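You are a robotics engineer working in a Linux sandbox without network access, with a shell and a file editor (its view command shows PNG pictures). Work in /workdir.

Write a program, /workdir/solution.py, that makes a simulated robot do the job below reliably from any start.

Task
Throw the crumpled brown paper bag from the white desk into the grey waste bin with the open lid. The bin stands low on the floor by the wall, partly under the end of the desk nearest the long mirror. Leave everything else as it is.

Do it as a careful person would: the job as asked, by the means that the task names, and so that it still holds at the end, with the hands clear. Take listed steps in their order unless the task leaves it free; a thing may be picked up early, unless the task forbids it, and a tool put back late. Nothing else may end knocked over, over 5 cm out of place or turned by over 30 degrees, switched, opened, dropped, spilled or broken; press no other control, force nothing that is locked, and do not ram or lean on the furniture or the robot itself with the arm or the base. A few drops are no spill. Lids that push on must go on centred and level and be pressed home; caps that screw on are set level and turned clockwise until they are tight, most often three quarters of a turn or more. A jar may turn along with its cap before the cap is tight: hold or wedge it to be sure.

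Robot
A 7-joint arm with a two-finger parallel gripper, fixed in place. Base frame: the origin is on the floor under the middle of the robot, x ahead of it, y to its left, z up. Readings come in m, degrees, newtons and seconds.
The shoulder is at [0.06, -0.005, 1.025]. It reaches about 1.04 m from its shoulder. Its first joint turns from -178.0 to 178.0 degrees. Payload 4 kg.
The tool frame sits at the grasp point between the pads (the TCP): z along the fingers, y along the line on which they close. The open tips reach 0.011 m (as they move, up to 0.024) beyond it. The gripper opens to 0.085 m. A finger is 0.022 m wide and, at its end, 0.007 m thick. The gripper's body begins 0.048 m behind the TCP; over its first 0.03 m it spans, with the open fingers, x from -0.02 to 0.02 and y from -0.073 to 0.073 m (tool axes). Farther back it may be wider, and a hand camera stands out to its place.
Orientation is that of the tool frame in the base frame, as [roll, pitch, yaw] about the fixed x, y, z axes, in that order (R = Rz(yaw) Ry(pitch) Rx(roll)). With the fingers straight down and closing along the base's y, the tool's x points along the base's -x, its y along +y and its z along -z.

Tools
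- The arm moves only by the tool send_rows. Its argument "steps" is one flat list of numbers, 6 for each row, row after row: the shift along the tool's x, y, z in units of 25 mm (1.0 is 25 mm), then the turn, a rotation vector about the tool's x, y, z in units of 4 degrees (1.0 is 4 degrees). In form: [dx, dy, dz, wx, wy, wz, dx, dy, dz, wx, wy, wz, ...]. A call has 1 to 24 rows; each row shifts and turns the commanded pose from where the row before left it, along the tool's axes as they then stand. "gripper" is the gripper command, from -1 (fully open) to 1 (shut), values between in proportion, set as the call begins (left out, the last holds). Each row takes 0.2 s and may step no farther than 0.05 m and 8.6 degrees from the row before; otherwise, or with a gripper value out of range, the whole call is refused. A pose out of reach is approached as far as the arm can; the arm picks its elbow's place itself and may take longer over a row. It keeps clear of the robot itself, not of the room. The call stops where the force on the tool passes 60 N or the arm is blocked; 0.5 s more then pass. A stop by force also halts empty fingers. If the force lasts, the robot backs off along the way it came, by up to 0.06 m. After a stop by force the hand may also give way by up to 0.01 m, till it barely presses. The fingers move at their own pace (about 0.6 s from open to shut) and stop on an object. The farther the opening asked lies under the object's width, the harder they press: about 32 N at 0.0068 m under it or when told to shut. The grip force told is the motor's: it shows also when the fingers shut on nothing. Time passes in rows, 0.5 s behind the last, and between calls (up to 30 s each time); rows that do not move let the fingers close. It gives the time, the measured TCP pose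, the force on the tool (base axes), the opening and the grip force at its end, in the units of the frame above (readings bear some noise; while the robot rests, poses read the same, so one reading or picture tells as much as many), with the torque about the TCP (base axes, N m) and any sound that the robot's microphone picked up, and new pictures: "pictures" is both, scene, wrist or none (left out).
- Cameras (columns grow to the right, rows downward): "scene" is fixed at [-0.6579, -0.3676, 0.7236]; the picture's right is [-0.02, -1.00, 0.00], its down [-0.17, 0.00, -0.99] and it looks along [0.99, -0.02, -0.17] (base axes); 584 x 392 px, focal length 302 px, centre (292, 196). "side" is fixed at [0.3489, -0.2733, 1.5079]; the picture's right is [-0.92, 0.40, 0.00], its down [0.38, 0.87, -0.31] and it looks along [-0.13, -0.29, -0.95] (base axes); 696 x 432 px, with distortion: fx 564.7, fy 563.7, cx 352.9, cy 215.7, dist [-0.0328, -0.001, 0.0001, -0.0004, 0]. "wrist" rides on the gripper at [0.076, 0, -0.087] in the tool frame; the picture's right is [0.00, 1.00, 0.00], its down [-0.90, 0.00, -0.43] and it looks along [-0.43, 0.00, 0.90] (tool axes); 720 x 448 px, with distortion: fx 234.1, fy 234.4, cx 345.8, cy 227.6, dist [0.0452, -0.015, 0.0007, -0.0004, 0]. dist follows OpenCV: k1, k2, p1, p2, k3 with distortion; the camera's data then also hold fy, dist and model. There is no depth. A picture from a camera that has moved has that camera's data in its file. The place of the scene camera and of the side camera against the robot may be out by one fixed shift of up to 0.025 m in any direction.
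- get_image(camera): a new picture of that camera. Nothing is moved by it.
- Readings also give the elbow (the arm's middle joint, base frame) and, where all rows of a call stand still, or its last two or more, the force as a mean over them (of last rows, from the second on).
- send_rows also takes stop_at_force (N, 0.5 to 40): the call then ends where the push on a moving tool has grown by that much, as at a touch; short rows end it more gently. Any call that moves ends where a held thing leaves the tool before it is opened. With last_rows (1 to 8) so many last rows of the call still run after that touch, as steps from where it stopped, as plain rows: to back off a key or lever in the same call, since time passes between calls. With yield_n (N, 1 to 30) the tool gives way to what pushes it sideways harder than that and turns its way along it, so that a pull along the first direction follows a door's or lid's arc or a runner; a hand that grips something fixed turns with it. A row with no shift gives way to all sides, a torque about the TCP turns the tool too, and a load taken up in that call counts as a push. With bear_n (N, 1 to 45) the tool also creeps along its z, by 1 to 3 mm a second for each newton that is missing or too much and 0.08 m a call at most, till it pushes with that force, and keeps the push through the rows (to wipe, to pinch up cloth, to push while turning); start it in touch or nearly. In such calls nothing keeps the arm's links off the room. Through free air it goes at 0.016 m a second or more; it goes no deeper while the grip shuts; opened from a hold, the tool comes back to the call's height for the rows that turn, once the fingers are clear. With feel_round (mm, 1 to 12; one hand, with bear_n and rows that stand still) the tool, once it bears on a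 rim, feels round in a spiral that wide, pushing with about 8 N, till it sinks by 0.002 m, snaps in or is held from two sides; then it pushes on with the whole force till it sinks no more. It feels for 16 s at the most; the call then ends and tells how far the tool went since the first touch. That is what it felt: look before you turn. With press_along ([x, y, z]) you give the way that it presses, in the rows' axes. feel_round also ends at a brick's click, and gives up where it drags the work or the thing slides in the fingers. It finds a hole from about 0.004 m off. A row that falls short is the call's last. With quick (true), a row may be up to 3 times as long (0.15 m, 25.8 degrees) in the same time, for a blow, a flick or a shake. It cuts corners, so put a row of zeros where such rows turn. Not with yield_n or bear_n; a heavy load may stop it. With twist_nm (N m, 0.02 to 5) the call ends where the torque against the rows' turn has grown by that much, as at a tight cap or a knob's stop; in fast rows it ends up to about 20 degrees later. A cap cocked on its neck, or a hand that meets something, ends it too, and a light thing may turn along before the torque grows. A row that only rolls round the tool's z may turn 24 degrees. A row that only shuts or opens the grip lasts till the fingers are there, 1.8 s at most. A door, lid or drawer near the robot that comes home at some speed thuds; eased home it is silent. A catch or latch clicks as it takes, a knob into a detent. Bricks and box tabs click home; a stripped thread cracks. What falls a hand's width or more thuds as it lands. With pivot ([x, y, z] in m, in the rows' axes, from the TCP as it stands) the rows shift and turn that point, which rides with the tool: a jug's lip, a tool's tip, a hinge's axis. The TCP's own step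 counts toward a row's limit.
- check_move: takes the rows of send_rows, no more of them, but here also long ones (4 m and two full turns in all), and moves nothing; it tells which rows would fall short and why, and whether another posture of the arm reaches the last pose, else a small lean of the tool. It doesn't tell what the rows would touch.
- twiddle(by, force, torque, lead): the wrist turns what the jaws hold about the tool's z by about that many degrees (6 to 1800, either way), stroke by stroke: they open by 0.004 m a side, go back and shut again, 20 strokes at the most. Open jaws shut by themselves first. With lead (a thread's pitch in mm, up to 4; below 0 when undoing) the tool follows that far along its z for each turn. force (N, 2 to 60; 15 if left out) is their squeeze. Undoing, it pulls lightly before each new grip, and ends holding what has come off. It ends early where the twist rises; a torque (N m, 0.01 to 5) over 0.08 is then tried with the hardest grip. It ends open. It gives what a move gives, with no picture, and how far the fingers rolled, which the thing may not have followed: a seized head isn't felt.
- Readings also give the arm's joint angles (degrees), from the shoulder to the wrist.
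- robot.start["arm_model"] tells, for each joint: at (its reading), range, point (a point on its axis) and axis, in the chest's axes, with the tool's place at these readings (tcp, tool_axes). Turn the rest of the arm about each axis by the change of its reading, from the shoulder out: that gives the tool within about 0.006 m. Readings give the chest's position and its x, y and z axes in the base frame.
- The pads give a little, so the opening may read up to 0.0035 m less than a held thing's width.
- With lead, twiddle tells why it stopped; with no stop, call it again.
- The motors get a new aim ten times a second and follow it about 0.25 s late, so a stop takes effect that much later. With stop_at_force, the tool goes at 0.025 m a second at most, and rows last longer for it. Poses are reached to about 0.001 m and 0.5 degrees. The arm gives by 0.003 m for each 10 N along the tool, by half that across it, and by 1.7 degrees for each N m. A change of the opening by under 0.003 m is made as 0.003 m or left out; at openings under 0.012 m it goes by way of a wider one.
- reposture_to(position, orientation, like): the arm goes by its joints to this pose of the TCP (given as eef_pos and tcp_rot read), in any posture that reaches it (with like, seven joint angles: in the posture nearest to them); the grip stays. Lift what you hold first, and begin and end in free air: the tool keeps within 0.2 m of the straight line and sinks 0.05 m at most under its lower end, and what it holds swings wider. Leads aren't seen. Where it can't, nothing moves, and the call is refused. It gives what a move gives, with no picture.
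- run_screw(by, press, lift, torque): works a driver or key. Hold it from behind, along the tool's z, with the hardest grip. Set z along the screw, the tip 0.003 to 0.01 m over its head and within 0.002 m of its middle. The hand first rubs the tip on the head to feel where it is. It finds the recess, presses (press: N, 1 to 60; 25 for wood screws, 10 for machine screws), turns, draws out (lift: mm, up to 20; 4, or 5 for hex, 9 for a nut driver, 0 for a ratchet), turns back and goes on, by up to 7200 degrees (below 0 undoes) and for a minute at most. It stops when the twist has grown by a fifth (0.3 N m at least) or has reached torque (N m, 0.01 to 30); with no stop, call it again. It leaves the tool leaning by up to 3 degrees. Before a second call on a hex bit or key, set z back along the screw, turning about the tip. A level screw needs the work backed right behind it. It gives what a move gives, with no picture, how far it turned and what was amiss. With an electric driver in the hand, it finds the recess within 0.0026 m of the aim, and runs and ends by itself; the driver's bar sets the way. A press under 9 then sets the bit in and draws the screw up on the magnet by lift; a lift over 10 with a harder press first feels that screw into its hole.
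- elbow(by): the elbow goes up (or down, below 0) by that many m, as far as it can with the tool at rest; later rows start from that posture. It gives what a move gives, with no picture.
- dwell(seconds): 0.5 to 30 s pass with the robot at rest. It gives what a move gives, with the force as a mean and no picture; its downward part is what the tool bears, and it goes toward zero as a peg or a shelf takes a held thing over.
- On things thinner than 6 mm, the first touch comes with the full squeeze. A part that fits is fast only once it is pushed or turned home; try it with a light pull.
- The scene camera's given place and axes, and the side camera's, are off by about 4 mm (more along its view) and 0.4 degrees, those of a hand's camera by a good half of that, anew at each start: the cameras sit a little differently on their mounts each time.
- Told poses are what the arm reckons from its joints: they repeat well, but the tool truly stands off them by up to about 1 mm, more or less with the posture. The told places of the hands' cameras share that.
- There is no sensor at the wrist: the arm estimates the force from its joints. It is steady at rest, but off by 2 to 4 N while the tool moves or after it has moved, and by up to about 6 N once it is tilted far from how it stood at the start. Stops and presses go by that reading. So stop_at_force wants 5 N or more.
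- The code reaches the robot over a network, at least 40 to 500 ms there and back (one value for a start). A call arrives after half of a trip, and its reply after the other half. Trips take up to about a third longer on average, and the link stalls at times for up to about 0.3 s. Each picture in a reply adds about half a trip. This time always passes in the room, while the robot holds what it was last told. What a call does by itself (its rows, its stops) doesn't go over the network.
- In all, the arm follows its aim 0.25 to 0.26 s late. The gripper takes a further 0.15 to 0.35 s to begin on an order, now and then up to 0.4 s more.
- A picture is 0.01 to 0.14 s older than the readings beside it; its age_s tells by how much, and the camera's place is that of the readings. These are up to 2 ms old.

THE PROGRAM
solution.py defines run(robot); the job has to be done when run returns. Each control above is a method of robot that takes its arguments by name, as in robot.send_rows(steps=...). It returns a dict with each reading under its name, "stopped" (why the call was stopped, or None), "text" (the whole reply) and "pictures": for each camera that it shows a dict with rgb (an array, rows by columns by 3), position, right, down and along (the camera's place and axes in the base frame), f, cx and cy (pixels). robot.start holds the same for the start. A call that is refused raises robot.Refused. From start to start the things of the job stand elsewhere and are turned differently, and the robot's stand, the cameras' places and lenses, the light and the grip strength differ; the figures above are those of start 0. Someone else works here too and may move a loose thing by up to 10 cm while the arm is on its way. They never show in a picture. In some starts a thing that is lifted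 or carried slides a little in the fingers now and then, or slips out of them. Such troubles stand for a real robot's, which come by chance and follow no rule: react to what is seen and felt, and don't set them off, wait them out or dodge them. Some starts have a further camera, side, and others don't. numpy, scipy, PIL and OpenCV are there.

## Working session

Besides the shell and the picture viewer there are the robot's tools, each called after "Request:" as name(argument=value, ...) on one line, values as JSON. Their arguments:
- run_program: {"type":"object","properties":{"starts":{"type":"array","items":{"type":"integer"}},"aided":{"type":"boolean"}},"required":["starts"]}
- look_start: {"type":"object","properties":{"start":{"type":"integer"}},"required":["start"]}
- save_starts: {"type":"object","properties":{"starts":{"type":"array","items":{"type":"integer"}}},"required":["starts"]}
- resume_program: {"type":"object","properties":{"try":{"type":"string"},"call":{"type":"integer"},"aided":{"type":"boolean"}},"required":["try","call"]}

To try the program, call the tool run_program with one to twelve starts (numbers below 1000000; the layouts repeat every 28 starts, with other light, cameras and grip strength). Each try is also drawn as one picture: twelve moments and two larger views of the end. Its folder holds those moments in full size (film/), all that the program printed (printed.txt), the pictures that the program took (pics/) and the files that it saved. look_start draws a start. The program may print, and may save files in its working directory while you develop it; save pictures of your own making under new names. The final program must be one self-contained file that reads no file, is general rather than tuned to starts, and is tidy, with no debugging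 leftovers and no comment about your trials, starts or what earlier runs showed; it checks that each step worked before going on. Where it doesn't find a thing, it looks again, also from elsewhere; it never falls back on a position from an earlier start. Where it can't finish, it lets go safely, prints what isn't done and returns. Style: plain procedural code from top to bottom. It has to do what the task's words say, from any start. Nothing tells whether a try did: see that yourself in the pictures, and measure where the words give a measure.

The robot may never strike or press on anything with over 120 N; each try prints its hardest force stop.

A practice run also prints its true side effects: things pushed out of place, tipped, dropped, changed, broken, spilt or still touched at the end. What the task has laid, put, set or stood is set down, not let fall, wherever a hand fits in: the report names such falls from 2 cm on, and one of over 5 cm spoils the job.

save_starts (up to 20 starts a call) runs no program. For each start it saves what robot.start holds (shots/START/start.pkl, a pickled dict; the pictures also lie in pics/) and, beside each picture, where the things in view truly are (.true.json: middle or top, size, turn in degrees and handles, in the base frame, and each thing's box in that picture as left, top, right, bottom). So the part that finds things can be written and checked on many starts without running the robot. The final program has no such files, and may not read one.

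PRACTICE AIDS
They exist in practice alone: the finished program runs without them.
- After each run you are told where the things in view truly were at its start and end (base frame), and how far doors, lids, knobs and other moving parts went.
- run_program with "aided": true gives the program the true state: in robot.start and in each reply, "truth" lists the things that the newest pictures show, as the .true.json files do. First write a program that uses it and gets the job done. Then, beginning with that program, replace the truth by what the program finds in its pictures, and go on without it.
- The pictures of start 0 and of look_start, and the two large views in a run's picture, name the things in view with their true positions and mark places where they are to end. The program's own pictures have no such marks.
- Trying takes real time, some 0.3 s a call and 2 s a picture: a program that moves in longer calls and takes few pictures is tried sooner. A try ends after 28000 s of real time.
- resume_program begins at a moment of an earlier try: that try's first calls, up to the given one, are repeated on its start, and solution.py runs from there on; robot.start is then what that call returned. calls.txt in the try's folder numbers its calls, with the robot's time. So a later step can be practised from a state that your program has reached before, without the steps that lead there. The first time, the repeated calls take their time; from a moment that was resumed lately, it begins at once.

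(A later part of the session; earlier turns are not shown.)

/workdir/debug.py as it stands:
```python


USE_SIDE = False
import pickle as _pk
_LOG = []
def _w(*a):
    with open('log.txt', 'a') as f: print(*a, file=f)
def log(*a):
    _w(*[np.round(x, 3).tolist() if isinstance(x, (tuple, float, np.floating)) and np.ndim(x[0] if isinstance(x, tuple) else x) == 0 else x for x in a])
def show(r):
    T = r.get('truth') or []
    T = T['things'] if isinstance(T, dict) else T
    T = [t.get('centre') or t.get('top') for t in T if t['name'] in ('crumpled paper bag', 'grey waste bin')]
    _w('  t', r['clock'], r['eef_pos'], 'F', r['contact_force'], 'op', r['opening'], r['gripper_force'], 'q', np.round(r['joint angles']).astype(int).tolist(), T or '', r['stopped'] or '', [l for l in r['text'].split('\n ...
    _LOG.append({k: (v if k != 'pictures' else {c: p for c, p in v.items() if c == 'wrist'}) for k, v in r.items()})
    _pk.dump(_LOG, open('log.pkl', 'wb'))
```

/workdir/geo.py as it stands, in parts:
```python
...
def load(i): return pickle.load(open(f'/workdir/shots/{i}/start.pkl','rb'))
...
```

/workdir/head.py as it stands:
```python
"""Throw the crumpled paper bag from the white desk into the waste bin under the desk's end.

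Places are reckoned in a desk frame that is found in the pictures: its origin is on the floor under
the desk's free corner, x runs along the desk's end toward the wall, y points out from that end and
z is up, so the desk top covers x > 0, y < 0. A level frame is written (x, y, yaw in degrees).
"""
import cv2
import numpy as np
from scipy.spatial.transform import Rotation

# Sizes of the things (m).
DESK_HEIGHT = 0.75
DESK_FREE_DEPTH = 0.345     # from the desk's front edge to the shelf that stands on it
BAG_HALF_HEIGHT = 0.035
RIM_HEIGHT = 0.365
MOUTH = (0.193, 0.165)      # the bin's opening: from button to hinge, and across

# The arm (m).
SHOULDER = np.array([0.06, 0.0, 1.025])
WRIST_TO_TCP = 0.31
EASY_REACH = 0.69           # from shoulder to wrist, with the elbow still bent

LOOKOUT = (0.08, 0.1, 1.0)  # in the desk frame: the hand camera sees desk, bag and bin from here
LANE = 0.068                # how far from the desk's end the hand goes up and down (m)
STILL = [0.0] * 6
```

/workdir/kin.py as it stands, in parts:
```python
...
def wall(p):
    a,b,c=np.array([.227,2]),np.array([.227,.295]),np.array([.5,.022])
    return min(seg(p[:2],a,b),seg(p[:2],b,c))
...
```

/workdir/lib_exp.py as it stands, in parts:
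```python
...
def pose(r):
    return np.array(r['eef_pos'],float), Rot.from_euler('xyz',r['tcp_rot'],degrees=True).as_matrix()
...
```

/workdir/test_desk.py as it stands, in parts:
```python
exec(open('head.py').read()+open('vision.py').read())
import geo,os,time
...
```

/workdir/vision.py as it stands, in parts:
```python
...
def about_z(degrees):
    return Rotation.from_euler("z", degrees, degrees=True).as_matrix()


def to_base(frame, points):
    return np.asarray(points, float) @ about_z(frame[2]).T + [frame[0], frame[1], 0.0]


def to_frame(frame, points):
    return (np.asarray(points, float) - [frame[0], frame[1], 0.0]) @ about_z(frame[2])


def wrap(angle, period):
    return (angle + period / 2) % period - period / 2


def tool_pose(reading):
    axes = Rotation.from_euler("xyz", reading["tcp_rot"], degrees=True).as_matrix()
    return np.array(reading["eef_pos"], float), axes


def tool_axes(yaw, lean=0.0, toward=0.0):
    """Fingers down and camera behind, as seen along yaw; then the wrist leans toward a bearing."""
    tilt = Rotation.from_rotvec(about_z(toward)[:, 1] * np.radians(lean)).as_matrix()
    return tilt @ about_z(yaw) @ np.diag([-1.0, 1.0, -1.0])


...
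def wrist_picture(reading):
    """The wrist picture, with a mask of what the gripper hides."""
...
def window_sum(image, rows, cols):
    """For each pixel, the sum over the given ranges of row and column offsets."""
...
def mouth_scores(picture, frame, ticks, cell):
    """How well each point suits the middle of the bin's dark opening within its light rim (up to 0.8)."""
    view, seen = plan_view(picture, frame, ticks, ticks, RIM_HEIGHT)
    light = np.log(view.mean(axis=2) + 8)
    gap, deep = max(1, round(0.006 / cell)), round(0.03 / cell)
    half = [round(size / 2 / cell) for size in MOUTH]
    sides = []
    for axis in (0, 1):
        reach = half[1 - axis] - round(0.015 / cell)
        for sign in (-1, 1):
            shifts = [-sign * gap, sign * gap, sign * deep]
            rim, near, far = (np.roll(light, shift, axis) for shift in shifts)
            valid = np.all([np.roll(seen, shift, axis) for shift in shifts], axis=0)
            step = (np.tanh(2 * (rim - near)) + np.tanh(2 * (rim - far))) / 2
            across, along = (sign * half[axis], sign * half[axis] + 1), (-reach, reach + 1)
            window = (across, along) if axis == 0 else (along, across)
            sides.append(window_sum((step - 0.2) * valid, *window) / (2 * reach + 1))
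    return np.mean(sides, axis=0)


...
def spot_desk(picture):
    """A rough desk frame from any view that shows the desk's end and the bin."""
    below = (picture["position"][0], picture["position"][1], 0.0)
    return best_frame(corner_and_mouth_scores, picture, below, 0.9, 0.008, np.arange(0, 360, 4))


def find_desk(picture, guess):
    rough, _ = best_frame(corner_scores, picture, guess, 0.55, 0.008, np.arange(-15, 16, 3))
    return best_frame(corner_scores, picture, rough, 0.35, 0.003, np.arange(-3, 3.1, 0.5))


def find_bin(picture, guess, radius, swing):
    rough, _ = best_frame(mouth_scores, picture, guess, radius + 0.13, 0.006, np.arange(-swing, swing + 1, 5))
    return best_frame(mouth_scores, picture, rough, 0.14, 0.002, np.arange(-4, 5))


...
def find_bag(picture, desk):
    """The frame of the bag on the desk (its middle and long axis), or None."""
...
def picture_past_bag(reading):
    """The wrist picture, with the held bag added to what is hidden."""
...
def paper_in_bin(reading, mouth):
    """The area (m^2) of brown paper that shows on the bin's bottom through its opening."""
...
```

```bash
cd /workdir && cat > t2.py <<'E'
import pickle,glob,numpy as np,geo,cv2,sys,solution as S
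ims=[]
for d in sorted(glob.glob('runs/007_start*')):
    L=pickle.load(open(d+'/log.pkl','rb'))
    r=[r for r in L if 'wrist' in r.get('pictures',{}) and 0.47<r['eef_pos'][2]<0.5 and r['opening']<0.05][0]
    T=r['truth'];T=T['things'] if isinstance(T,dict) else T
    b=[t for t in T if t['name']=='grey waste bin'][0];m=(*(b.get('centre') or b.get('top'))[:2],b['yaw']+90)
    p=S.picture_past_bag(r);im=p['rgb'].copy();im[p['hidden']]=(im[p['hidden']]*0.5+[0,100,0]).astype(np.uint8)
    ims.append(im)
    out=[]
    for pp in (p,S.wrist_picture(r)):
        ticks=np.arange(-0.26,0.26,0.004);s=S.mouth_scores(pp,m,ticks,0.004)
        R=np.hypot(*np.meshgrid(ticks,ticks))
        out.append('near %.2f far %.2f'%(s[R<0.012].max(),s[(R>0.03)&(R<0.12)].max()))
    print(d,out)
cv2.imwrite('pics/m.jpg',cv2.resize(np.vstack([np.hstack(ims[:4]),np.hstack(ims[4:])]),None,fx=.6,fy=.6)[...,::-1])
E
python3 t2.py
```

```text
runs/007_start10 ['near 0.25 far 0.22', 'near 0.25 far 0.22']
runs/007_start16 ['near 0.22 far 0.14', 'near 0.26 far 0.19']
runs/007_start2 ['near 0.25 far 0.22', 'near 0.22 far 0.23']
runs/007_start24 ['near 0.21 far 0.13', 'near 0.26 far 0.18']
runs/007_start27 ['near 0.23 far 0.14', 'near 0.20 far 0.19']
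runs/007_start36 ['near 0.08 far 0.06', 'near 0.02 far 0.03']
runs/007_start58 ['near 0.24 far 0.13', 'near 0.18 far 0.15']
runs/007_start64 ['near 0.25 far 0.16', 'near 0.18 far 0.13']
```

View /workdir/pics/m.jpg

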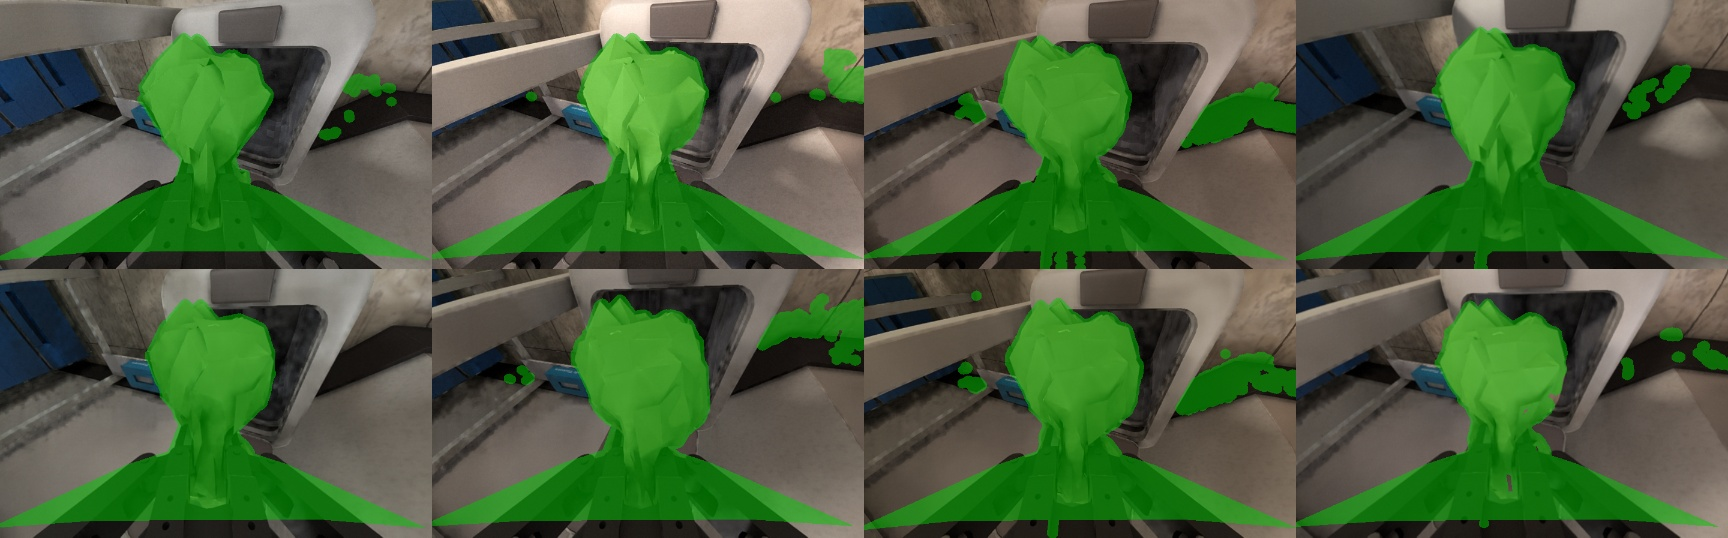

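```bash
cd /workdir && python3 - <<'E'
import re
v=open('vision.py').read()
old=v[v.index("            valid = np.all([np.roll(seen"):v.index("            across, along = (sign * half[axis]")]
new='''            rim_seen, near_seen, far_seen = (np.roll(seen, shift, axis) for shift in shifts)
            step = (np.tanh(2 * (rim - near)) + np.tanh(2 * (rim - np.where(far_seen, far, near)))) / 2
'''
v=v.replace(old,new).replace("window_sum((step - 0.2) * valid, *window)","window_sum((step - 0.2) * rim_seen * near_seen, *window)")
open('vision2.py','w').write(v)
E
cat head.py vision2.py motion.py debug.py > sol2.py; sed 's/import pickle,glob,numpy as np,geo,cv2,sys,solution as S/import pickle,glob,numpy as np,geo,cv2,sys,sol2 as S/' t2.py > t3.py; python3 t3.py; cat test_desk.py; ls shots | head -60 | tr '\n' ' '
```

```text
runs/007_start10 ['near 0.28 far 0.24', 'near 0.25 far 0.22']
runs/007_start16 ['near 0.26 far 0.18', 'near 0.26 far 0.19']
runs/007_start2 ['near 0.28 far 0.24', 'near 0.22 far 0.23']
runs/007_start24 ['near 0.28 far 0.20', 'near 0.26 far 0.18']
runs/007_start27 ['near 0.28 far 0.17', 'near 0.20 far 0.19']
runs/007_start36 ['near 0.22 far 0.12', 'near 0.02 far 0.03']
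runs/007_start58 ['near 0.27 far 0.16', 'near 0.18 far 0.15']
runs/007_start64 ['near 0.37 far 0.19', 'near 0.18 far 0.13']
exec(open('head.py').read()+open('vision.py').read())
import geo,os,time
def tdesk(i):
    T=geo.truth(i);th=T['grey waste bin']['yaw']+90
    c=np.array(T['crumpled paper bag']['centre'])+about_z(th)@[-0.135,0.155,0]
    return np.array([c[0],c[1],th])
if __name__=='__main__':
  for i in sorted(int(x) for x in os.listdir('shots')):
    s=geo.load(i);t=tdesk(i);o=f'{i:5d}'
    p=wrist_picture(s);t0=time.time();f,sc=spot_desk(p);e=np.array(f)-t
    o+=f' {sc:.2f} err {e[0]*1e3:5.0f} {e[1]*1e3:5.0f} {e[2]:5.1f} ({time.time()-t0:.1f}s)'
    # best wrong hypothesis
    ticks=np.arange(-.9,.9,.008);w=0
    for th in range(0,360,4):
        fr=(*p['position'][:2],th);S=corner_and_mouth_scores(p,fr,ticks,.008)
        if abs(wrap(th-t[2],360))<20:
            c=to_frame(fr,[t[0],t[1],0]);S[(ticks[:,None]-c[0])**2+(ticks[None]-c[1])**2<0.15**2]=0
        if S.max()>w: w=S.max();wt=th
    o+=f' wrong {w:.2f} at {wt}'
    f,sc=spot_desk(s['pictures']['side']);e=np.array(f)-t
    o+=f' | side {sc:.2f} err {e[0]*1e3:5.0f} {e[1]*1e3:5.0f} {e[2]:5.1f}'
    b=find_bag(p,t)
    if b: o+=' bag %5.0f %5.0f %5.1f'%(*((np.array(b[:2])-geo.truth(i)['crumpled paper bag']['centre'][:2])*1e3),b[2]-t[2])
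    print(o,flush=True)
0 1 10 1000 1001 11 12 13 14 15 16 17 18 19 2 20 21 22 23 24 25 26 27 28 29 3 30 31 32 36 38 4 41 44 5 52 54 55 58 6 60 64 69 7 8 80 9 92 
```

```bash
cd /workdir && cp vision.py vision_old.py && cp vision2.py vision.py && nproc && timeout 570 python3 test_desk.py | cut -c1-110
```

```text
2
    0 1.13 err   -10     4   0.0 (2.3s) wrong 0.95 at 4 | side 1.62 err    -4     3   0.0
    1 1.28 err    -4    -4   0.0 (2.1s) wrong 0.75 at 0 | side 1.69 err    -3   -17   0.0 bag     8    32  -8.
    2 1.14 err    -5    -4   0.0 (2.2s) wrong 0.92 at 0 | side 1.66 err   -14   -15   0.0
    3 0.95 err   -36     4   0.0 (2.3s) wrong 0.61 at 4 | side 1.60 err     5     4   0.0
    4 1.06 err    -7    -3   0.0 (2.1s) wrong 0.58 at 180 | side 1.61 err    -9     5   0.0
    5 1.43 err    -0     2   0.0 (2.5s) wrong 0.66 at 340 | side 1.51 err    -2     4   0.0 bag    -4     2  -
    6 1.27 err    -9   -12   0.0 (2.1s) wrong 0.75 at 272 | side 1.64 err    -8   -17   0.0
    7 1.49 err     4    -2   0.0 (2.1s) wrong 0.77 at 340 | side 1.52 err    -4   -24   0.0 bag   -16     4  1
    8 1.23 err     7     0  -1.0 (2.2s) wrong 0.66 at 24 | side 1.55 err    23    -3  -1.0 bag   -19    -4  15
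    9 1.16 err   -14    -2   0.0 (2.6s) wrong 0.85 at 268 | side 1.69 err    -2     5   0.0
   10 1.46 err    -8    -9   0.0 (2.2s) wrong 0.64 at 8 | side 1.67 err     4   -10   0.0
   11 1.13 err     4    -2   0.0 (2.2s) wrong 0.81 at 68 | side 1.63 err    12    -5   0.0
   12 1.51 err    -2    -0   0.0 (2.1s) wrong 0.66 at 72 | side 1.20 err    -4     4   0.0 bag    -4     6  -2
   13 0.95 err    -6     1   0.0 (2.2s) wrong 0.56 at 4 | side 1.19 err    15    -4   0.0
   14 1.21 err    -0     6  -4.0 (2.3s) wrong 0.69 at 92 | side 1.64 err   -16   -13   0.0 bag   -26    18  -5
   15 1.15 err    -8     1   0.0 (2.2s) wrong 0.73 at 0 | side 1.61 err    10    10   0.0 bag   -15    20 -13.
   16 1.00 err   -18    -4   0.0 (2.5s) wrong 0.65 at 0 | side 1.65 err     7   -15   0.0
   17 1.53 err    -5     3   0.0 (2.2s) wrong 0.72 at 8 | side 1.16 err    -9     8   0.0
   18 1.20 err    -3    -1   0.0 (2.2s) wrong 0.59 at 92 | side 1.67 err     4     8   0.0 bag   -54   -14 -53
   19 0.99 err    -2     6  -4.0 (2.2s) wrong 0.60 at 356 | side 1.70 err    -1     5   0.0
   20 1.48 err     8    -2   0.0 (2.3s) wrong 0.75 at 8 | side 1.62 err    -4   -18   0.0 bag    -5    10  -5.
   21 1.60 err    -1    -3   0.0 (2.4s) wrong 0.72 at 0 | side 1.61 err    -8   -10   0.0 bag   -29    -6 -31.
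   22 1.62 err    -2    -8   0.0 (2.3s) wrong 0.81 at 272 | side 0.81 err  -137  -175 108.0 bag    -7     1  -
   23 1.38 err    -6    -4   0.0 (2.3s) wrong 1.01 at 272 | side 1.66 err   -11   -16   0.0 bag    -6    31   
   24 1.09 err    20    -6   0.0 (2.2s) wrong 0.71 at 8 | side 1.39 err     3   -30   0.0
   25 1.23 err     1    -3   0.0 (2.1s) wrong 0.80 at 272 | side 1.67 err    14   -20   0.0
   26 1.10 err     5     3   0.0 (2.2s) wrong 0.75 at 4 | side 1.67 err    -4     2   0.0
   27 0.95 err   -16    -5   0.0 (2.3s) wrong 0.88 at 4 | side 1.69 err    -8    -7   0.0
   28 1.58 err     3    -1   0.0 (2.4s) wrong 0.92 at 0 | side 1.18 err     2    -1   0.0 bag    -1    -3  -6.
   29 1.10 err     2    12   0.0 (2.2s) wrong 0.88 at 0 | side 1.67 err     8     8   0.0
   30 1.50 err     1    -0   0.0 (2.4s) wrong 0.78 at 0 | side 1.47 err    -2   -17   0.0 bag   -10    -1  -7.
   31 1.49 err    -0    -6   0.0 (2.3s) wrong 0.69 at 272 | side 1.66 err     9    -8   0.0
   32 1.23 err    -3     2   0.0 (2.2s) wrong 0.73 at 340 | side 1.52 err    -1    -4   0.0 bag    -2     6 -1
   36 1.15 err    -2    -3  -1.0 (2.2s) wrong 0.69 at 48 | side 1.59 err    -9   -14  -1.0 bag   -31    10  10
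   38 1.62 err     5    -1   0.0 (1.8s) wrong 0.74 at 268 | side 1.59 err     9    -9   0.0 bag     1    -1  -
   41 1.04 err    -5    -7   0.0 (1.6s) wrong 0.63 at 340 | side 1.56 err     5   -10   0.0
   44 1.18 err    -1     0   0.0 (1.8s) wrong 0.72 at 4 | side 1.49 err    -3    -0   0.0 bag   -51    23  45.
   52 1.09 err    -6    -1   0.0 (2.0s) wrong 0.71 at 4 | side 1.57 err   -12    -7   0.0 bag   -63    11  63.
   54 1.49 err    -2     4   0.0 (2.1s) wrong 0.76 at 4 | side 1.45 err    -3     3   0.0 bag    -7     2  -2.
   55 1.63 err     2    -5   0.0 (1.5s) wrong 0.70 at 340 | side 1.41 err     4   -16   0.0 bag    -4    -2  -
   58 1.16 err    -6     0   0.0 (1.3s) wrong 0.93 at 0 | side 1.65 err    12   -16   0.0
   60 1.36 err     2    -5   0.0 (1.3s) wrong 0.69 at 340 | side 1.24 err     2   -24   0.0 bag     1    -0  -
   64 1.27 err   -10     7  -1.0 (1.3s) wrong 0.76 at 48 | side 1.56 err    -3   -13  -1.0
   69 1.45 err    -1     0   0.0 (1.4s) wrong 0.59 at 272 | side 1.56 err   -16   -12   0.0
   80 1.16 err     4     2   0.0 (1.3s) wrong 0.68 at 160 | side 1.59 err    -4   -14   0.0 bag    13    41 -2
   92 0.97 err    -3     4  -1.0 (1.3s) wrong 0.53 at 48 | side 1.40 err   -13   -10   3.0
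 1000 1.17 err     3    -8   0.0 (1.3s) wrong 0.83 at 268 | side 1.52 err    -3   -25   0.0 bag    -3   -12  -
 1001 1.44 err    -2     1   0.0 (1.4s) wrong 0.93 at 4 | side 1.65 err    -8    -8   0.0 bag    -2     3  -6.
```

```bash
cd /workdir && cp motion.py motion_old.py && python3 - <<'E'
h=open('head.py').read()
h=h.replace("EASY_REACH = 0.69           # from shoulder to wrist, with the elbow still bent\n","EASY_REACH = 0.69           # from shoulder to wrist, with the elbow still bent\nCAMERA = np.array([0.076, 0.0, -0.087])     # in the tool frame\n")
open('head.py','w').write(h)
v=open('vision.py').read()
v=v.replace('''def tool_pose(reading):''','''def apart(one, other):
    return float(np.hypot(one[0] - other[0], one[1] - other[1]))


def bearing(start, end):
    return float(np.degrees(np.arctan2(end[1] - start[1], end[0] - start[0])))


def tool_pose(reading):''')
open('vision.py','w').write(v)
E
cat > motion.py <<'E'


# ---------------------------------------------------------------- moving

def with_picture(robot, reading):
    if "wrist" in reading.get("pictures", {}):
        return reading
    return {**reading, "pictures": robot.get_image(camera="wrist")["pictures"]}


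def move(robot, reading, poses, look=False, step=0.035, **options):
    """Go in straight lines through the poses (place, axes). With look, the reading has a wrist picture."""
    place, axes = tool_pose(reading)
    rows = []
    for next_place, next_axes in poses:
        shift = next_place - place
        turn = Rotation.from_matrix(axes.T @ next_axes).as_rotvec()
        count = max(1, int(np.ceil(max(np.linalg.norm(shift) / step, np.degrees(np.linalg.norm(turn)) / 6))))
        for k in range(count):
            now = axes @ Rotation.from_rotvec(turn * k / count).as_matrix()
            rows.append([*(now.T @ shift / count / 0.025), *(np.degrees(turn) / count / 4)])
        place, axes = next_place, next_axes
    if look:
        rows.append(STILL)
    while rows:
        batch, rows = rows[:24], rows[24:]
        if look and not rows:
            options["pictures"] = "wrist"
        reading = robot.send_rows(steps=[float(value) for row in batch for value in row], **options)
        show(reading)
        if reading["stopped"]:
            break
    return with_picture(robot, reading) if look else reading


def arrived(reading, pose, tolerance=0.015):
    return np.linalg.norm(tool_pose(reading)[0] - pose[0]) < tolerance


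def set_grip(robot, command):
    reading = robot.send_rows(steps=STILL, gripper=command, pictures="wrist")
    show(reading)
    return reading


def holding(reading):
    return 0.004 < reading["opening"] < 0.06 and reading["gripper_force"] > 5


def below_desk(reading):
    return reading["eef_pos"][2] < DESK_HEIGHT


# ---------------------------------------------------------------- poses

def lean_bearing(desk, place):
    """Leaning toward the shoulder keeps the arm in one upright plane, between the desk and the wall."""
    return desk[2] + np.clip(wrap(bearing(place, SHOULDER) - desk[2], 360), 100, 140)


def desk_pose(desk, place, lean, yaw=0.0):
    place = to_base(desk, place)
    return place, tool_axes(desk[2] + yaw, lean, lean_bearing(desk, place))


def bin_pose(desk, mouth, place, yaw=0.0):
    """A pose at the bin; with no yaw, a held bag lies along the opening."""
    place = to_base(mouth, place)
    return place, tool_axes(mouth[2] + yaw, 30.0, lean_bearing(desk, place))


def lane_pose(desk, mouth, z, out=LANE):
    """A pose over the part of the bin that is clear of the desk."""
    x, y, _ = to_frame(desk, to_base(mouth, [-0.025, 0.0, 0.0]))
    return desk_pose(desk, [x, max(y, out), z], 30.0, mouth[2] - desk[2])


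def peek_pose(desk, mouth, back, out):
    """At the desk's end and leaning far sideways, the camera sees the bin past both the desk and a held bag."""
    x = np.clip(to_frame(desk, [mouth[0], mouth[1], 0.0])[0], 0.06, 0.15) - back
    toward = lean_bearing(desk, to_base(desk, [x, 0.0, 0.0]))
    axes = tool_axes(toward - 100, 46.0, toward)
    camera = about_z(desk[2]).T @ axes @ CAMERA
    return to_base(desk, [x, out - camera[1], DESK_HEIGHT + 0.1]), axes


def grasp_pose(bag, back=0.0):
    """Jaws across the bag's waist, leaning just enough to be within easy reach; back draws the hand away."""
    middle = np.array([bag[0], bag[1], DESK_HEIGHT + BAG_HALF_HEIGHT - 0.003])
    outward = bearing(SHOULDER, bag)
    yaw = outward + max(80 + wrap(bag[2] - outward - 80, 180), 12)      # within the last joint's range
    for lean in np.arange(0, 45):
        axes = tool_axes(yaw, lean, outward + 180)
        if np.linalg.norm(middle - WRIST_TO_TCP * axes[:, 2] - SHOULDER) < EASY_REACH:
            break
    middle[2] += max(0.0, 0.05 * np.sin(np.radians(lean)) - 0.015)
    return middle - back * axes[:, 2], axes


def way_up(reading, desk):
    """Poses that bring the hand out from under the desk, or up from its top, into free air."""
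    place, axes = tool_pose(reading)
    x, y, z = to_frame(desk, place)
    if not below_desk(reading):
        return [(to_base(desk, [x, y, max(z, DESK_HEIGHT + 0.12)]), axes)]
    out = max(y, LANE if holding(reading) else WIDE_LANE)
    stops = [(x, y, max(z, RIM_HEIGHT + 0.1)), (x - 0.02, out, max(z, RIM_HEIGHT + 0.24)),
             (x - 0.03, out, DESK_HEIGHT + 0.12)]
    return [(to_base(desk, stop), axes) for stop in stops]


# ---------------------------------------------------------------- the steps of the job

def face_desk(robot, reading, desk):
    """Draw the hand in and face the desk's end with the elbow on top, where it is clear of the wall."""
    facing = bearing(SHOULDER, to_base(desk, LOOKOUT))
    place = about_z(facing) @ [0.34, 0.0, 1.0] + SHOULDER * [1, 1, 0]
    axes = tool_axes(desk[2])
    angles = Rotation.from_matrix(axes).as_euler("xyz", degrees=True)
    posture = [facing, 10.0, 0.0, 105.0, 0.0, 65.0, float(wrap(desk[2] - facing - 180, 360))]
    for _ in range(2):
        try:
            reading = robot.reposture_to(position=place.tolist(), orientation=angles.tolist(), like=posture)
            show(reading)
            break
        except robot.Refused:
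            log("refused")
            reading = move(robot, reading, [(place, axes)])
    return with_picture(robot, reading)


def locate_desk(robot):
    """Find the desk's end in two views, then measure it from the lookout. Returns (reading, desk)."""
    reading = robot.start
    place, axes = tool_pose(reading)
    inward = np.append((SHOULDER - place)[:2], 0.0)
    drawn_in = place + 0.05 * inward / np.linalg.norm(inward) + [0.0, 0.0, 0.05]
    for glance in (None, (0, 0, 0), (-20, 0, 0), (0, -20, 0), (20, 0, 0), (0, 15, 0)):
        if glance is not None:
            turn = Rotation.from_euler("xyz", glance, degrees=True).as_matrix()
            reading = move(robot, reading, [(drawn_in, turn @ axes)], look=True)
        guess, score = spot_desk(wrist_picture(reading))
        log("spot", guess, score)
        if score < 1.0 and "side" in reading["pictures"] and USE_SIDE:
            guess, score = max((guess, score), spot_desk(reading["pictures"]["side"]), key=lambda found: found[1])
        if score < 0.75:
            continue
        reading = face_desk(robot, reading, guess)
        desk, score = spot_desk(wrist_picture(reading))
        log("spot", desk, score)
        if apart(desk, guess) > 0.1 or abs(wrap(desk[2] - guess[2], 360)) > 15:
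            continue
        reading = move(robot, reading, [desk_pose(desk, LOOKOUT, 10)], look=True)
        desk, score = find_desk(wrist_picture(reading), desk)
        log("desk", desk, score)
        if score > 0.5:
            return reading, desk
    return reading, None


def locate_bin(robot, reading, desk):
    """Find the bin's opening with the empty hand, from ever lower beside the desk. Returns (reading, mouth)."""
    guess = (*to_base(desk, [0.15, 0.03, 0.0])[:2], desk[2])
    for place in (None, [0.1, 0.13, 0.87], [0.03, 0.15, 0.7]):
        if place is not None:
            reading = move(robot, reading, [desk_pose(desk, place, 15)], look=True)
        mouth, score = find_bin(wrist_picture(reading), guess, 0.25, 35)
        log("bin", mouth, score)
        if score > 0.45:
            return reading, mouth
    return reading, None


def locate_bag(robot, reading, desk):
    """Find the bag on the desk, if need be from several places over it. Returns (reading, bag)."""
    for place in (None, [0.12, -0.02, 1.0], [0.18, -0.12, 0.96]):
        if place is not None:
            reading = move(robot, reading, way_up(reading, desk) + [desk_pose(desk, place, 20)], look=True)
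        bag = None if below_desk(reading) else find_bag(wrist_picture(reading), desk)
        log("bag", bag)
        if bag is not None:
            break
    return reading, bag


def pick_bag(robot, reading, desk, bag):
    """Close in on the bag until it is seen right under the jaws, pinch it and lift it. Returns (reading, bag)."""
    reading = move(robot, reading, way_up(reading, desk) + [grasp_pose(bag, 0.14)], look=True)
    for attempt in range(5):
        seen = find_bag(wrist_picture(reading), desk)
        log("bag", seen)
        if seen is None:
            return reading, bag
        settled, bag = attempt > 0 and apart(seen, bag) < 0.012, seen
        if settled:
            break
        reading = move(robot, reading, [grasp_pose(bag, 0.09)], look=True)
    else:
        return reading, bag
    reading = move(robot, reading, [grasp_pose(bag, 0.06)])
    reading = move(robot, reading, [grasp_pose(bag)], step=0.005, stop_at_force=20, look=True)
    if arrived(reading, grasp_pose(bag), 0.025):
        reading = set_grip(robot, 1)
    if holding(reading):
        reading = move(robot, reading, [grasp_pose(bag, 0.07)], look=True, step=0.02)
    return reading, bag


def sight_bin(robot, reading, desk, mouth):
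    """Find the bin's opening anew with the bag in the hand. Returns (reading, mouth)."""
    for back, out in ((0.0, 0.06), (0.06, 0.09), (-0.04, 0.12)):
        reading = move(robot, reading, [peek_pose(desk, mouth, back, out)], look=True)
        if not holding(reading):
            break
        seen, score = find_bin(picture_past_bag(reading), mouth, 0.13, 25)
        log("bin", seen, score)
        if score > 0.45:
            return reading, seen
    return reading, None


def carry_to_bin(robot, reading, desk, mouth):
    """Bring the bag down into the bin's opening. Returns (reading, mouth, whether the bag is held there)."""
    for attempt in range(3):
        reading, seen = sight_bin(robot, reading, desk, mouth)
        if seen is None:
            break
        confirmed, mouth = attempt > 0 and apart(seen, mouth) < 0.015, seen
        over = bin_pose(desk, mouth, [-0.02, 0.015, RIM_HEIGHT + 0.12])
        lane = [lane_pose(desk, mouth, DESK_HEIGHT + 0.07), lane_pose(desk, mouth, DESK_HEIGHT - 0.07)]
        reading = move(robot, reading, lane + [over], look=True)
        if holding(reading) and arrived(reading, over):
            seen, score = find_bin(picture_past_bag(reading), mouth, 0.0, 5)
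            log("bin", seen, score)
            if confirmed or apart(seen, mouth) < 0.02:
                goal = bin_pose(desk, mouth, [-0.005, 0.005, RIM_HEIGHT + 0.04])
                reading = move(robot, reading, [goal], step=0.01, stop_at_force=12)
                if holding(reading) and arrived(reading, goal, 0.03):
                    return reading, mouth, True
        if not holding(reading):
            break
        reading = move(robot, reading, way_up(reading, desk))
    return reading, mouth, False


def put_back(robot, reading, desk, bag):
    """Bring a held bag back down onto the desk, where it was taken."""
    reading = move(robot, reading, way_up(reading, desk) + [grasp_pose(bag, 0.06)])
    return move(robot, reading, [grasp_pose(bag)], step=0.005, stop_at_force=10)


def look_into_bin(robot, reading, desk, mouth):
    """Look down through the opening with the empty hand. Returns (reading, whether the bag lies inside)."""
    poses = []
    if not below_desk(reading):
        reading = move(robot, reading, way_up(reading, desk) + [desk_pose(desk, LOOKOUT, 10)], look=True)
        reading, mouth = locate_bin(robot, reading, desk)
        if mouth is None:
            return reading, False
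        poses = [lane_pose(desk, mouth, z, WIDE_LANE) for z in (reading["eef_pos"][2] - 0.05, DESK_HEIGHT - 0.12)]
    elif reading["eef_pos"][2] > DESK_HEIGHT - 0.12:
        poses = [lane_pose(desk, mouth, DESK_HEIGHT - 0.12, WIDE_LANE)]
    for place in ([0.0, 0.01, RIM_HEIGHT + 0.12], [-0.02, 0.04, RIM_HEIGHT + 0.2]):
        reading = move(robot, reading, poses + [bin_pose(desk, mouth, place, 30.0)], look=True)
        poses = []
        log("inbin", paper_in_bin(reading, mouth), find_bin(wrist_picture(reading), mouth, 0.05, 10))
        if paper_in_bin(reading, mouth) > 0.003 and not PROBE:
            return reading, True
    return reading, False


def run(robot):
    reading, desk = locate_desk(robot)
    if desk is None:
        print("Not done: the desk's end was not found, so the bag was not touched.")
        return
    reading, mouth = locate_bin(robot, reading, desk)
    if mouth is None:
        move(robot, reading, way_up(reading, desk))
        print("Not done: the bin was not found, so the bag was left on the desk.")
        return
    if PROBE:
        reading, inside = look_into_bin(robot, reading, desk, mouth)

    inside = False
    for _ in range(6):
        reading, bag = locate_bag(robot, reading, desk)
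        if bag is not None:
            reading, bag = pick_bag(robot, reading, desk, bag)
            log("held", holding(reading))
            if holding(reading):
                reading, mouth, there = carry_to_bin(robot, reading, desk, mouth)
                log("there", there)
                if holding(reading) and not there:
                    reading = put_back(robot, reading, desk, bag)
            reading = set_grip(robot, -1)
        if bag is None or below_desk(reading):
            reading, inside = look_into_bin(robot, reading, desk, mouth)
            if inside or bag is None or PROBE:
                break
        else:
            reading = move(robot, reading, way_up(reading, desk), look=True)

    move(robot, reading, way_up(reading, desk))
    print("Done: the bag lies in the bin." if inside else "Not done: the bag was not seen to lie in the bin.")
E
python3 - <<'E'
h=open('/workdir/head.py').read()
h=h.replace("LANE = 0.068                # how far from the desk's end the hand goes up and down (m)\n","LANE = 0.068                # how far from the desk's end the hand goes up and down with the bag (m)\nWIDE_LANE = 0.09            # the same with open fingers\n")
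open('/workdir/head.py','w').write(h)
E
sed -i 's/^USE_SIDE = False/USE_SIDE = False\nPROBE = True/' debug.py
cat > build.sh <<'E'
cat head.py vision.py motion.py debug.py > solution.py && python3 -c "import solution"
E
sh build.sh
```

```text
(no output)
```

Request:
run_program(starts=[120,122,124,129,132,136], aided=true)

```text
start 120: the program ran to its end; ended at 68 s after 23 calls; force stops 0; side effects: none; picture: runs/008_start120/film.png
truly, at the start (base frame, m): crumpled paper bag middle [0.783, -0.078, 0.783]; grey waste bin top [0.678, 0.041, 0.009], turned -45.0 degrees
truly, at the end (base frame, m): crumpled paper bag middle [0.676, 0.081, 0.039]; grey waste bin top [0.678, 0.041, 0.009], turned -45.0 degrees; green game counter middle [0.913, 0.095, 0.95], turned -83.0 degrees; black ballpoint pen middle [0.895, 0.161, 0.968], turned -45.0 degrees; red game counter middle [0.924, 0.095, 0.914], turned -44.0 degrees; pink game counter middle [0.92, 0.101, 0.938], turned -37.0 degrees; yellow game counter middle [0.924, 0.09, 0.93], turned -43.0 degrees; pink game counter middle [0.924, 0.107, 0.924], turned -38.0 degrees; orange pencil middle [0.887, 0.176, 0.995], turned -45.0 degrees; orange game counter middle [0.928, 0.109, 0.907], turned -45.0 degrees; blue ballpoint pen middle [0.907, 0.152, 0.974], turned -45.0 degrees; purple game counter middle [0.929, 0.085, 0.943], turned -32.0 degrees; yellow game counter middle [0.925, 0.114, 0.946], turned -37.0 degrees; yellow game counter middle [0.937, 0.086, 0.919], turned -44.0 degrees; green game counter middle [0.931, 0.117, 0.934], turned -38.0 degrees; pen cup middle [0.914, 0.175, 0.954], turned -45.0 degrees
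truly, parts that move: bin lid turns from 0 (shut) to 92 (open) degrees: 92 at the start, 92 to 92 on the way, 92 at the end; bin button slides from 0 (shut) to 5 (open) mm: -0 at the start, -0 to -0 on the way, -0 at the end
Not done: the bag was not seen to lie in the bin.

start 122: the program ran to its end; ended at 55 s after 20 calls; force stops 0; side effects: none; picture: runs/008_start122/film.png
truly, at the start (base frame, m): crumpled paper bag middle [0.298, -0.659, 0.783]
truly, at the end (base frame, m): crumpled paper bag middle [0.366, -0.535, 0.042]; grey waste bin top [0.337, -0.501, 0.009], turned -90.0 degrees; black ballpoint pen middle [0.547, -0.57, 0.968], turned -90.0 degrees; green game counter middle [0.512, -0.628, 0.95], turned -128.0 degrees; red game counter middle [0.52, -0.636, 0.914], turned -89.0 degrees; orange pencil middle [0.552, -0.553, 0.995], turned -90.0 degrees; pink game counter middle [0.522, -0.629, 0.938], turned -82.0 degrees; pink game counter middle [0.529, -0.627, 0.924], turned -83.0 degrees; yellow game counter middle [0.517, -0.64, 0.93], turned -88.0 degrees; orange game counter middle [0.533, -0.629, 0.907], turned -90.0 degrees; blue ballpoint pen middle [0.548, -0.584, 0.974], turned -90.0 degrees; yellow game counter middle [0.534, -0.623, 0.946], turned -82.0 degrees; purple game counter middle [0.516, -0.647, 0.943], turned -77.0 degrees; pen cup middle [0.57, -0.573, 0.954], turned -90.0 degrees; green game counter middle [0.54, -0.626, 0.934], turned -83.0 degrees; yellow highlighter middle [0.57, -0.557, 0.979], turned -90.0 degrees
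truly, parts that move: bin lid turns from 0 (shut) to 92 (open) degrees: 92 at the start, 92 to 92 on the way, 92 at the end; bin button slides from 0 (shut) to 5 (open) mm: -0 at the start, -0 to -0 on the way, -0 at the end
Not done: the bag was not seen to lie in the bin.

start 124: the program ran to its end; ended at 56 s after 20 calls; force stops 0; side effects: none; picture: runs/008_start124/film.png
truly, at the start (base frame, m): crumpled paper bag middle [0.398, -0.659, 0.783]; grey waste bin top [0.511, -0.501, 0.009], turned -90.0 degrees
truly, at the end (base frame, m): crumpled paper bag middle [0.525, -0.524, 0.041]; grey waste bin top [0.511, -0.501, 0.009], turned -90.0 degrees; black ballpoint pen middle [0.647, -0.57, 0.968], turned -90.0 degrees; orange pencil middle [0.652, -0.553, 0.995], turned -90.0 degrees; green game counter middle [0.612, -0.628, 0.95], turned -128.0 degrees; blue ballpoint pen middle [0.648, -0.584, 0.974], turned -90.0 degrees; pen cup middle [0.67, -0.573, 0.954], turned -90.0 degrees; red game counter middle [0.62, -0.636, 0.914], turned -89.0 degrees; pink game counter middle [0.629, -0.627, 0.924], turned -83.0 degrees; pink game counter middle [0.622, -0.629, 0.938], turned -82.0 degrees; orange game counter middle [0.633, -0.629, 0.907], turned -90.0 degrees; yellow highlighter middle [0.67, -0.557, 0.979], turned -90.0 degrees; yellow game counter middle [0.617, -0.64, 0.93], turned -88.0 degrees; yellow game counter middle [0.634, -0.623, 0.946], turned -82.0 degrees; green game counter middle [0.64, -0.626, 0.934], turned -83.0 degrees; orange game counter middle [0.643, -0.632, 0.918], turned -87.0 degrees
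truly, parts that move: bin lid turns from 0 (shut) to 92 (open) degrees: 92 at the start, 92 to 92 on the way, 92 at the end; bin button slides from 0 (shut) to 5 (open) mm: -0 at the start, -0 to -0 on the way, -0 at the end
Not done: the bag was not seen to lie in the bin.

start 129: the program ran to its end; ended at 55 s after 20 calls; force stops 0; side effects: none; picture: runs/008_start129/film.png
truly, at the start (base frame, m): crumpled paper bag middle [0.298, -0.659, 0.783]; grey waste bin top [0.365, -0.501, 0.009], turned -90.0 degrees
truly, at the end (base frame, m): crumpled paper bag middle [0.393, -0.536, 0.048]; grey waste bin top [0.365, -0.501, 0.009], turned -90.0 degrees; black ballpoint pen middle [0.547, -0.57, 0.968], turned -90.0 degrees; green game counter middle [0.512, -0.628, 0.95], turned -128.0 degrees; orange pencil middle [0.552, -0.553, 0.995], turned -90.0 degrees; red game counter middle [0.52, -0.636, 0.914], turned -89.0 degrees; pink game counter middle [0.522, -0.629, 0.938], turned -82.0 degrees; pink game counter middle [0.529, -0.627, 0.924], turned -83.0 degrees; orange game counter middle [0.533, -0.629, 0.907], turned -90.0 degrees; yellow game counter middle [0.517, -0.64, 0.93], turned -88.0 degrees; blue ballpoint pen middle [0.548, -0.584, 0.974], turned -90.0 degrees; yellow game counter middle [0.534, -0.623, 0.946], turned -82.0 degrees; pen cup middle [0.57, -0.573, 0.954], turned -90.0 degrees; yellow highlighter middle [0.57, -0.557, 0.979], turned -90.0 degrees; purple game counter middle [0.516, -0.647, 0.943], turned -77.0 degrees; green game counter middle [0.54, -0.626, 0.934], turned -83.0 degrees
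truly, parts that move: bin lid turns from 0 (shut) to 92 (open) degrees: 92 at the start, 92 to 92 on the way, 92 at the end; bin button slides from 0 (shut) to 5 (open) mm: -0 at the start, -0 to -0 on the way, -0 at the end
Not done: the bag was not seen to lie in the bin.

start 132: the program ran to its end; ended at 55 s after 20 calls; force stops 0; side effects: none; picture: runs/008_start132/film.png
truly, at the start (base frame, m): crumpled paper bag middle [0.298, -0.659, 0.783]; grey waste bin top [0.326, -0.501, 0.009], turned -90.0 degrees; orange pencil middle [0.552, -0.553, 0.995], turned -90.0 degrees
truly, at the end (base frame, m): crumpled paper bag middle [0.314, -0.484, 0.043]; grey waste bin top [0.326, -0.501, 0.009], turned -90.0 degrees; black ballpoint pen middle [0.547, -0.57, 0.968], turned -90.0 degrees; green game counter middle [0.512, -0.628, 0.95], turned -128.0 degrees; orange pencil middle [0.552, -0.553, 0.995], turned -90.0 degrees; red game counter middle [0.52, -0.636, 0.914], turned -89.0 degrees; pink game counter middle [0.522, -0.629, 0.938], turned -82.0 degrees; pink game counter middle [0.529, -0.627, 0.924], turned -83.0 degrees; yellow game counter middle [0.517, -0.64, 0.93], turned -88.0 degrees; orange game counter middle [0.533, -0.629, 0.907], turned -90.0 degrees; blue ballpoint pen middle [0.548, -0.584, 0.974], turned -90.0 degrees; yellow game counter middle [0.534, -0.623, 0.946], turned -82.0 degrees; purple game counter middle [0.517, -0.647, 0.943], turned -77.0 degrees; pen cup middle [0.57, -0.573, 0.954], turned -90.0 degrees; yellow highlighter middle [0.571, -0.557, 0.979], turned -90.0 degrees; green game counter middle [0.54, -0.626, 0.934], turned -83.0 degrees
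truly, parts that move: bin lid turns from 0 (shut) to 92 (open) degrees: 92 at the start, 92 to 92 on the way, 92 at the end; bin button slides from 0 (shut) to 5 (open) mm: -0 at the start, -0 to -0 on the way, -0 at the end; lower pink drawer slides from 0 (shut) to 90 (open) mm: 0 at the start, 0 to 0 on the way, 0 at the end
Not done: the bag was not seen to lie in the bin.

start 136: the program ran to its end; ended at 53 s after 20 calls; force stops 0; side effects: none; picture: runs/008_start136/film.png
truly, at the start (base frame, m): crumpled paper bag middle [0.398, -0.609, 0.783]; grey waste bin top [0.443, -0.451, 0.009], turned -90.0 degrees; green game counter middle [0.612, -0.578, 0.95], turned -128.0 degrees; orange pencil middle [0.652, -0.503, 0.995], turned -90.0 degrees; black ballpoint pen middle [0.647, -0.52, 0.968], turned -90.0 degrees; pink game counter middle [0.622, -0.579, 0.938], turned -82.0 degrees; yellow game counter middle [0.617, -0.59, 0.93], turned -88.0 degrees; blue ballpoint pen middle [0.648, -0.534, 0.974], turned -90.0 degrees; purple game counter middle [0.617, -0.597, 0.943], turned -77.0 degrees; red game counter middle [0.62, -0.586, 0.914], turned -89.0 degrees; yellow game counter middle [0.634, -0.573, 0.946], turned -82.0 degrees; pink game counter middle [0.629, -0.577, 0.924], turned -83.0 degrees; clear plastic cup middle [0.633, -0.591, 0.95], turned -90.0 degrees; yellow highlighter middle [0.671, -0.507, 0.979], turned -90.0 degrees; orange game counter middle [0.633, -0.579, 0.907], turned -90.0 degrees; green game counter middle [0.64, -0.576, 0.934], turned -83.0 degrees
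truly, at the end (base frame, m): crumpled paper bag middle [0.45, -0.483, 0.043]; grey waste bin top [0.443, -0.451, 0.009], turned -90.0 degrees; black ballpoint pen middle [0.647, -0.52, 0.968], turned -90.0 degrees; green game counter middle [0.612, -0.578, 0.95], turned -128.0 degrees; red game counter middle [0.62, -0.586, 0.914], turned -89.0 degrees; orange pencil middle [0.652, -0.503, 0.995], turned -90.0 degrees; pink game counter middle [0.622, -0.579, 0.938], turned -82.0 degrees; pink game counter middle [0.629, -0.577, 0.924], turned -83.0 degrees; yellow game counter middle [0.617, -0.59, 0.93], turned -88.0 degrees; orange game counter middle [0.633, -0.579, 0.907], turned -90.0 degrees; blue ballpoint pen middle [0.648, -0.534, 0.974], turned -90.0 degrees; yellow game counter middle [0.634, -0.573, 0.946], turned -82.0 degrees; purple game counter middle [0.617, -0.597, 0.943], turned -77.0 degrees; pen cup middle [0.67, -0.523, 0.954], turned -90.0 degrees; green game counter middle [0.64, -0.576, 0.934], turned -83.0 degrees; yellow highlighter middle [0.671, -0.507, 0.979], turned -90.0 degrees
truly, parts that move: bin lid turns from 0 (shut) to 92 (open) degrees: 92 at the start, 92 to 92 on the way, 92 at the end; bin button slides from 0 (shut) to 5 (open) mm: -0 at the start, -0 to -0 on the way, -0 at the end
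Not done: the bag was not seen to lie in the bin.
```

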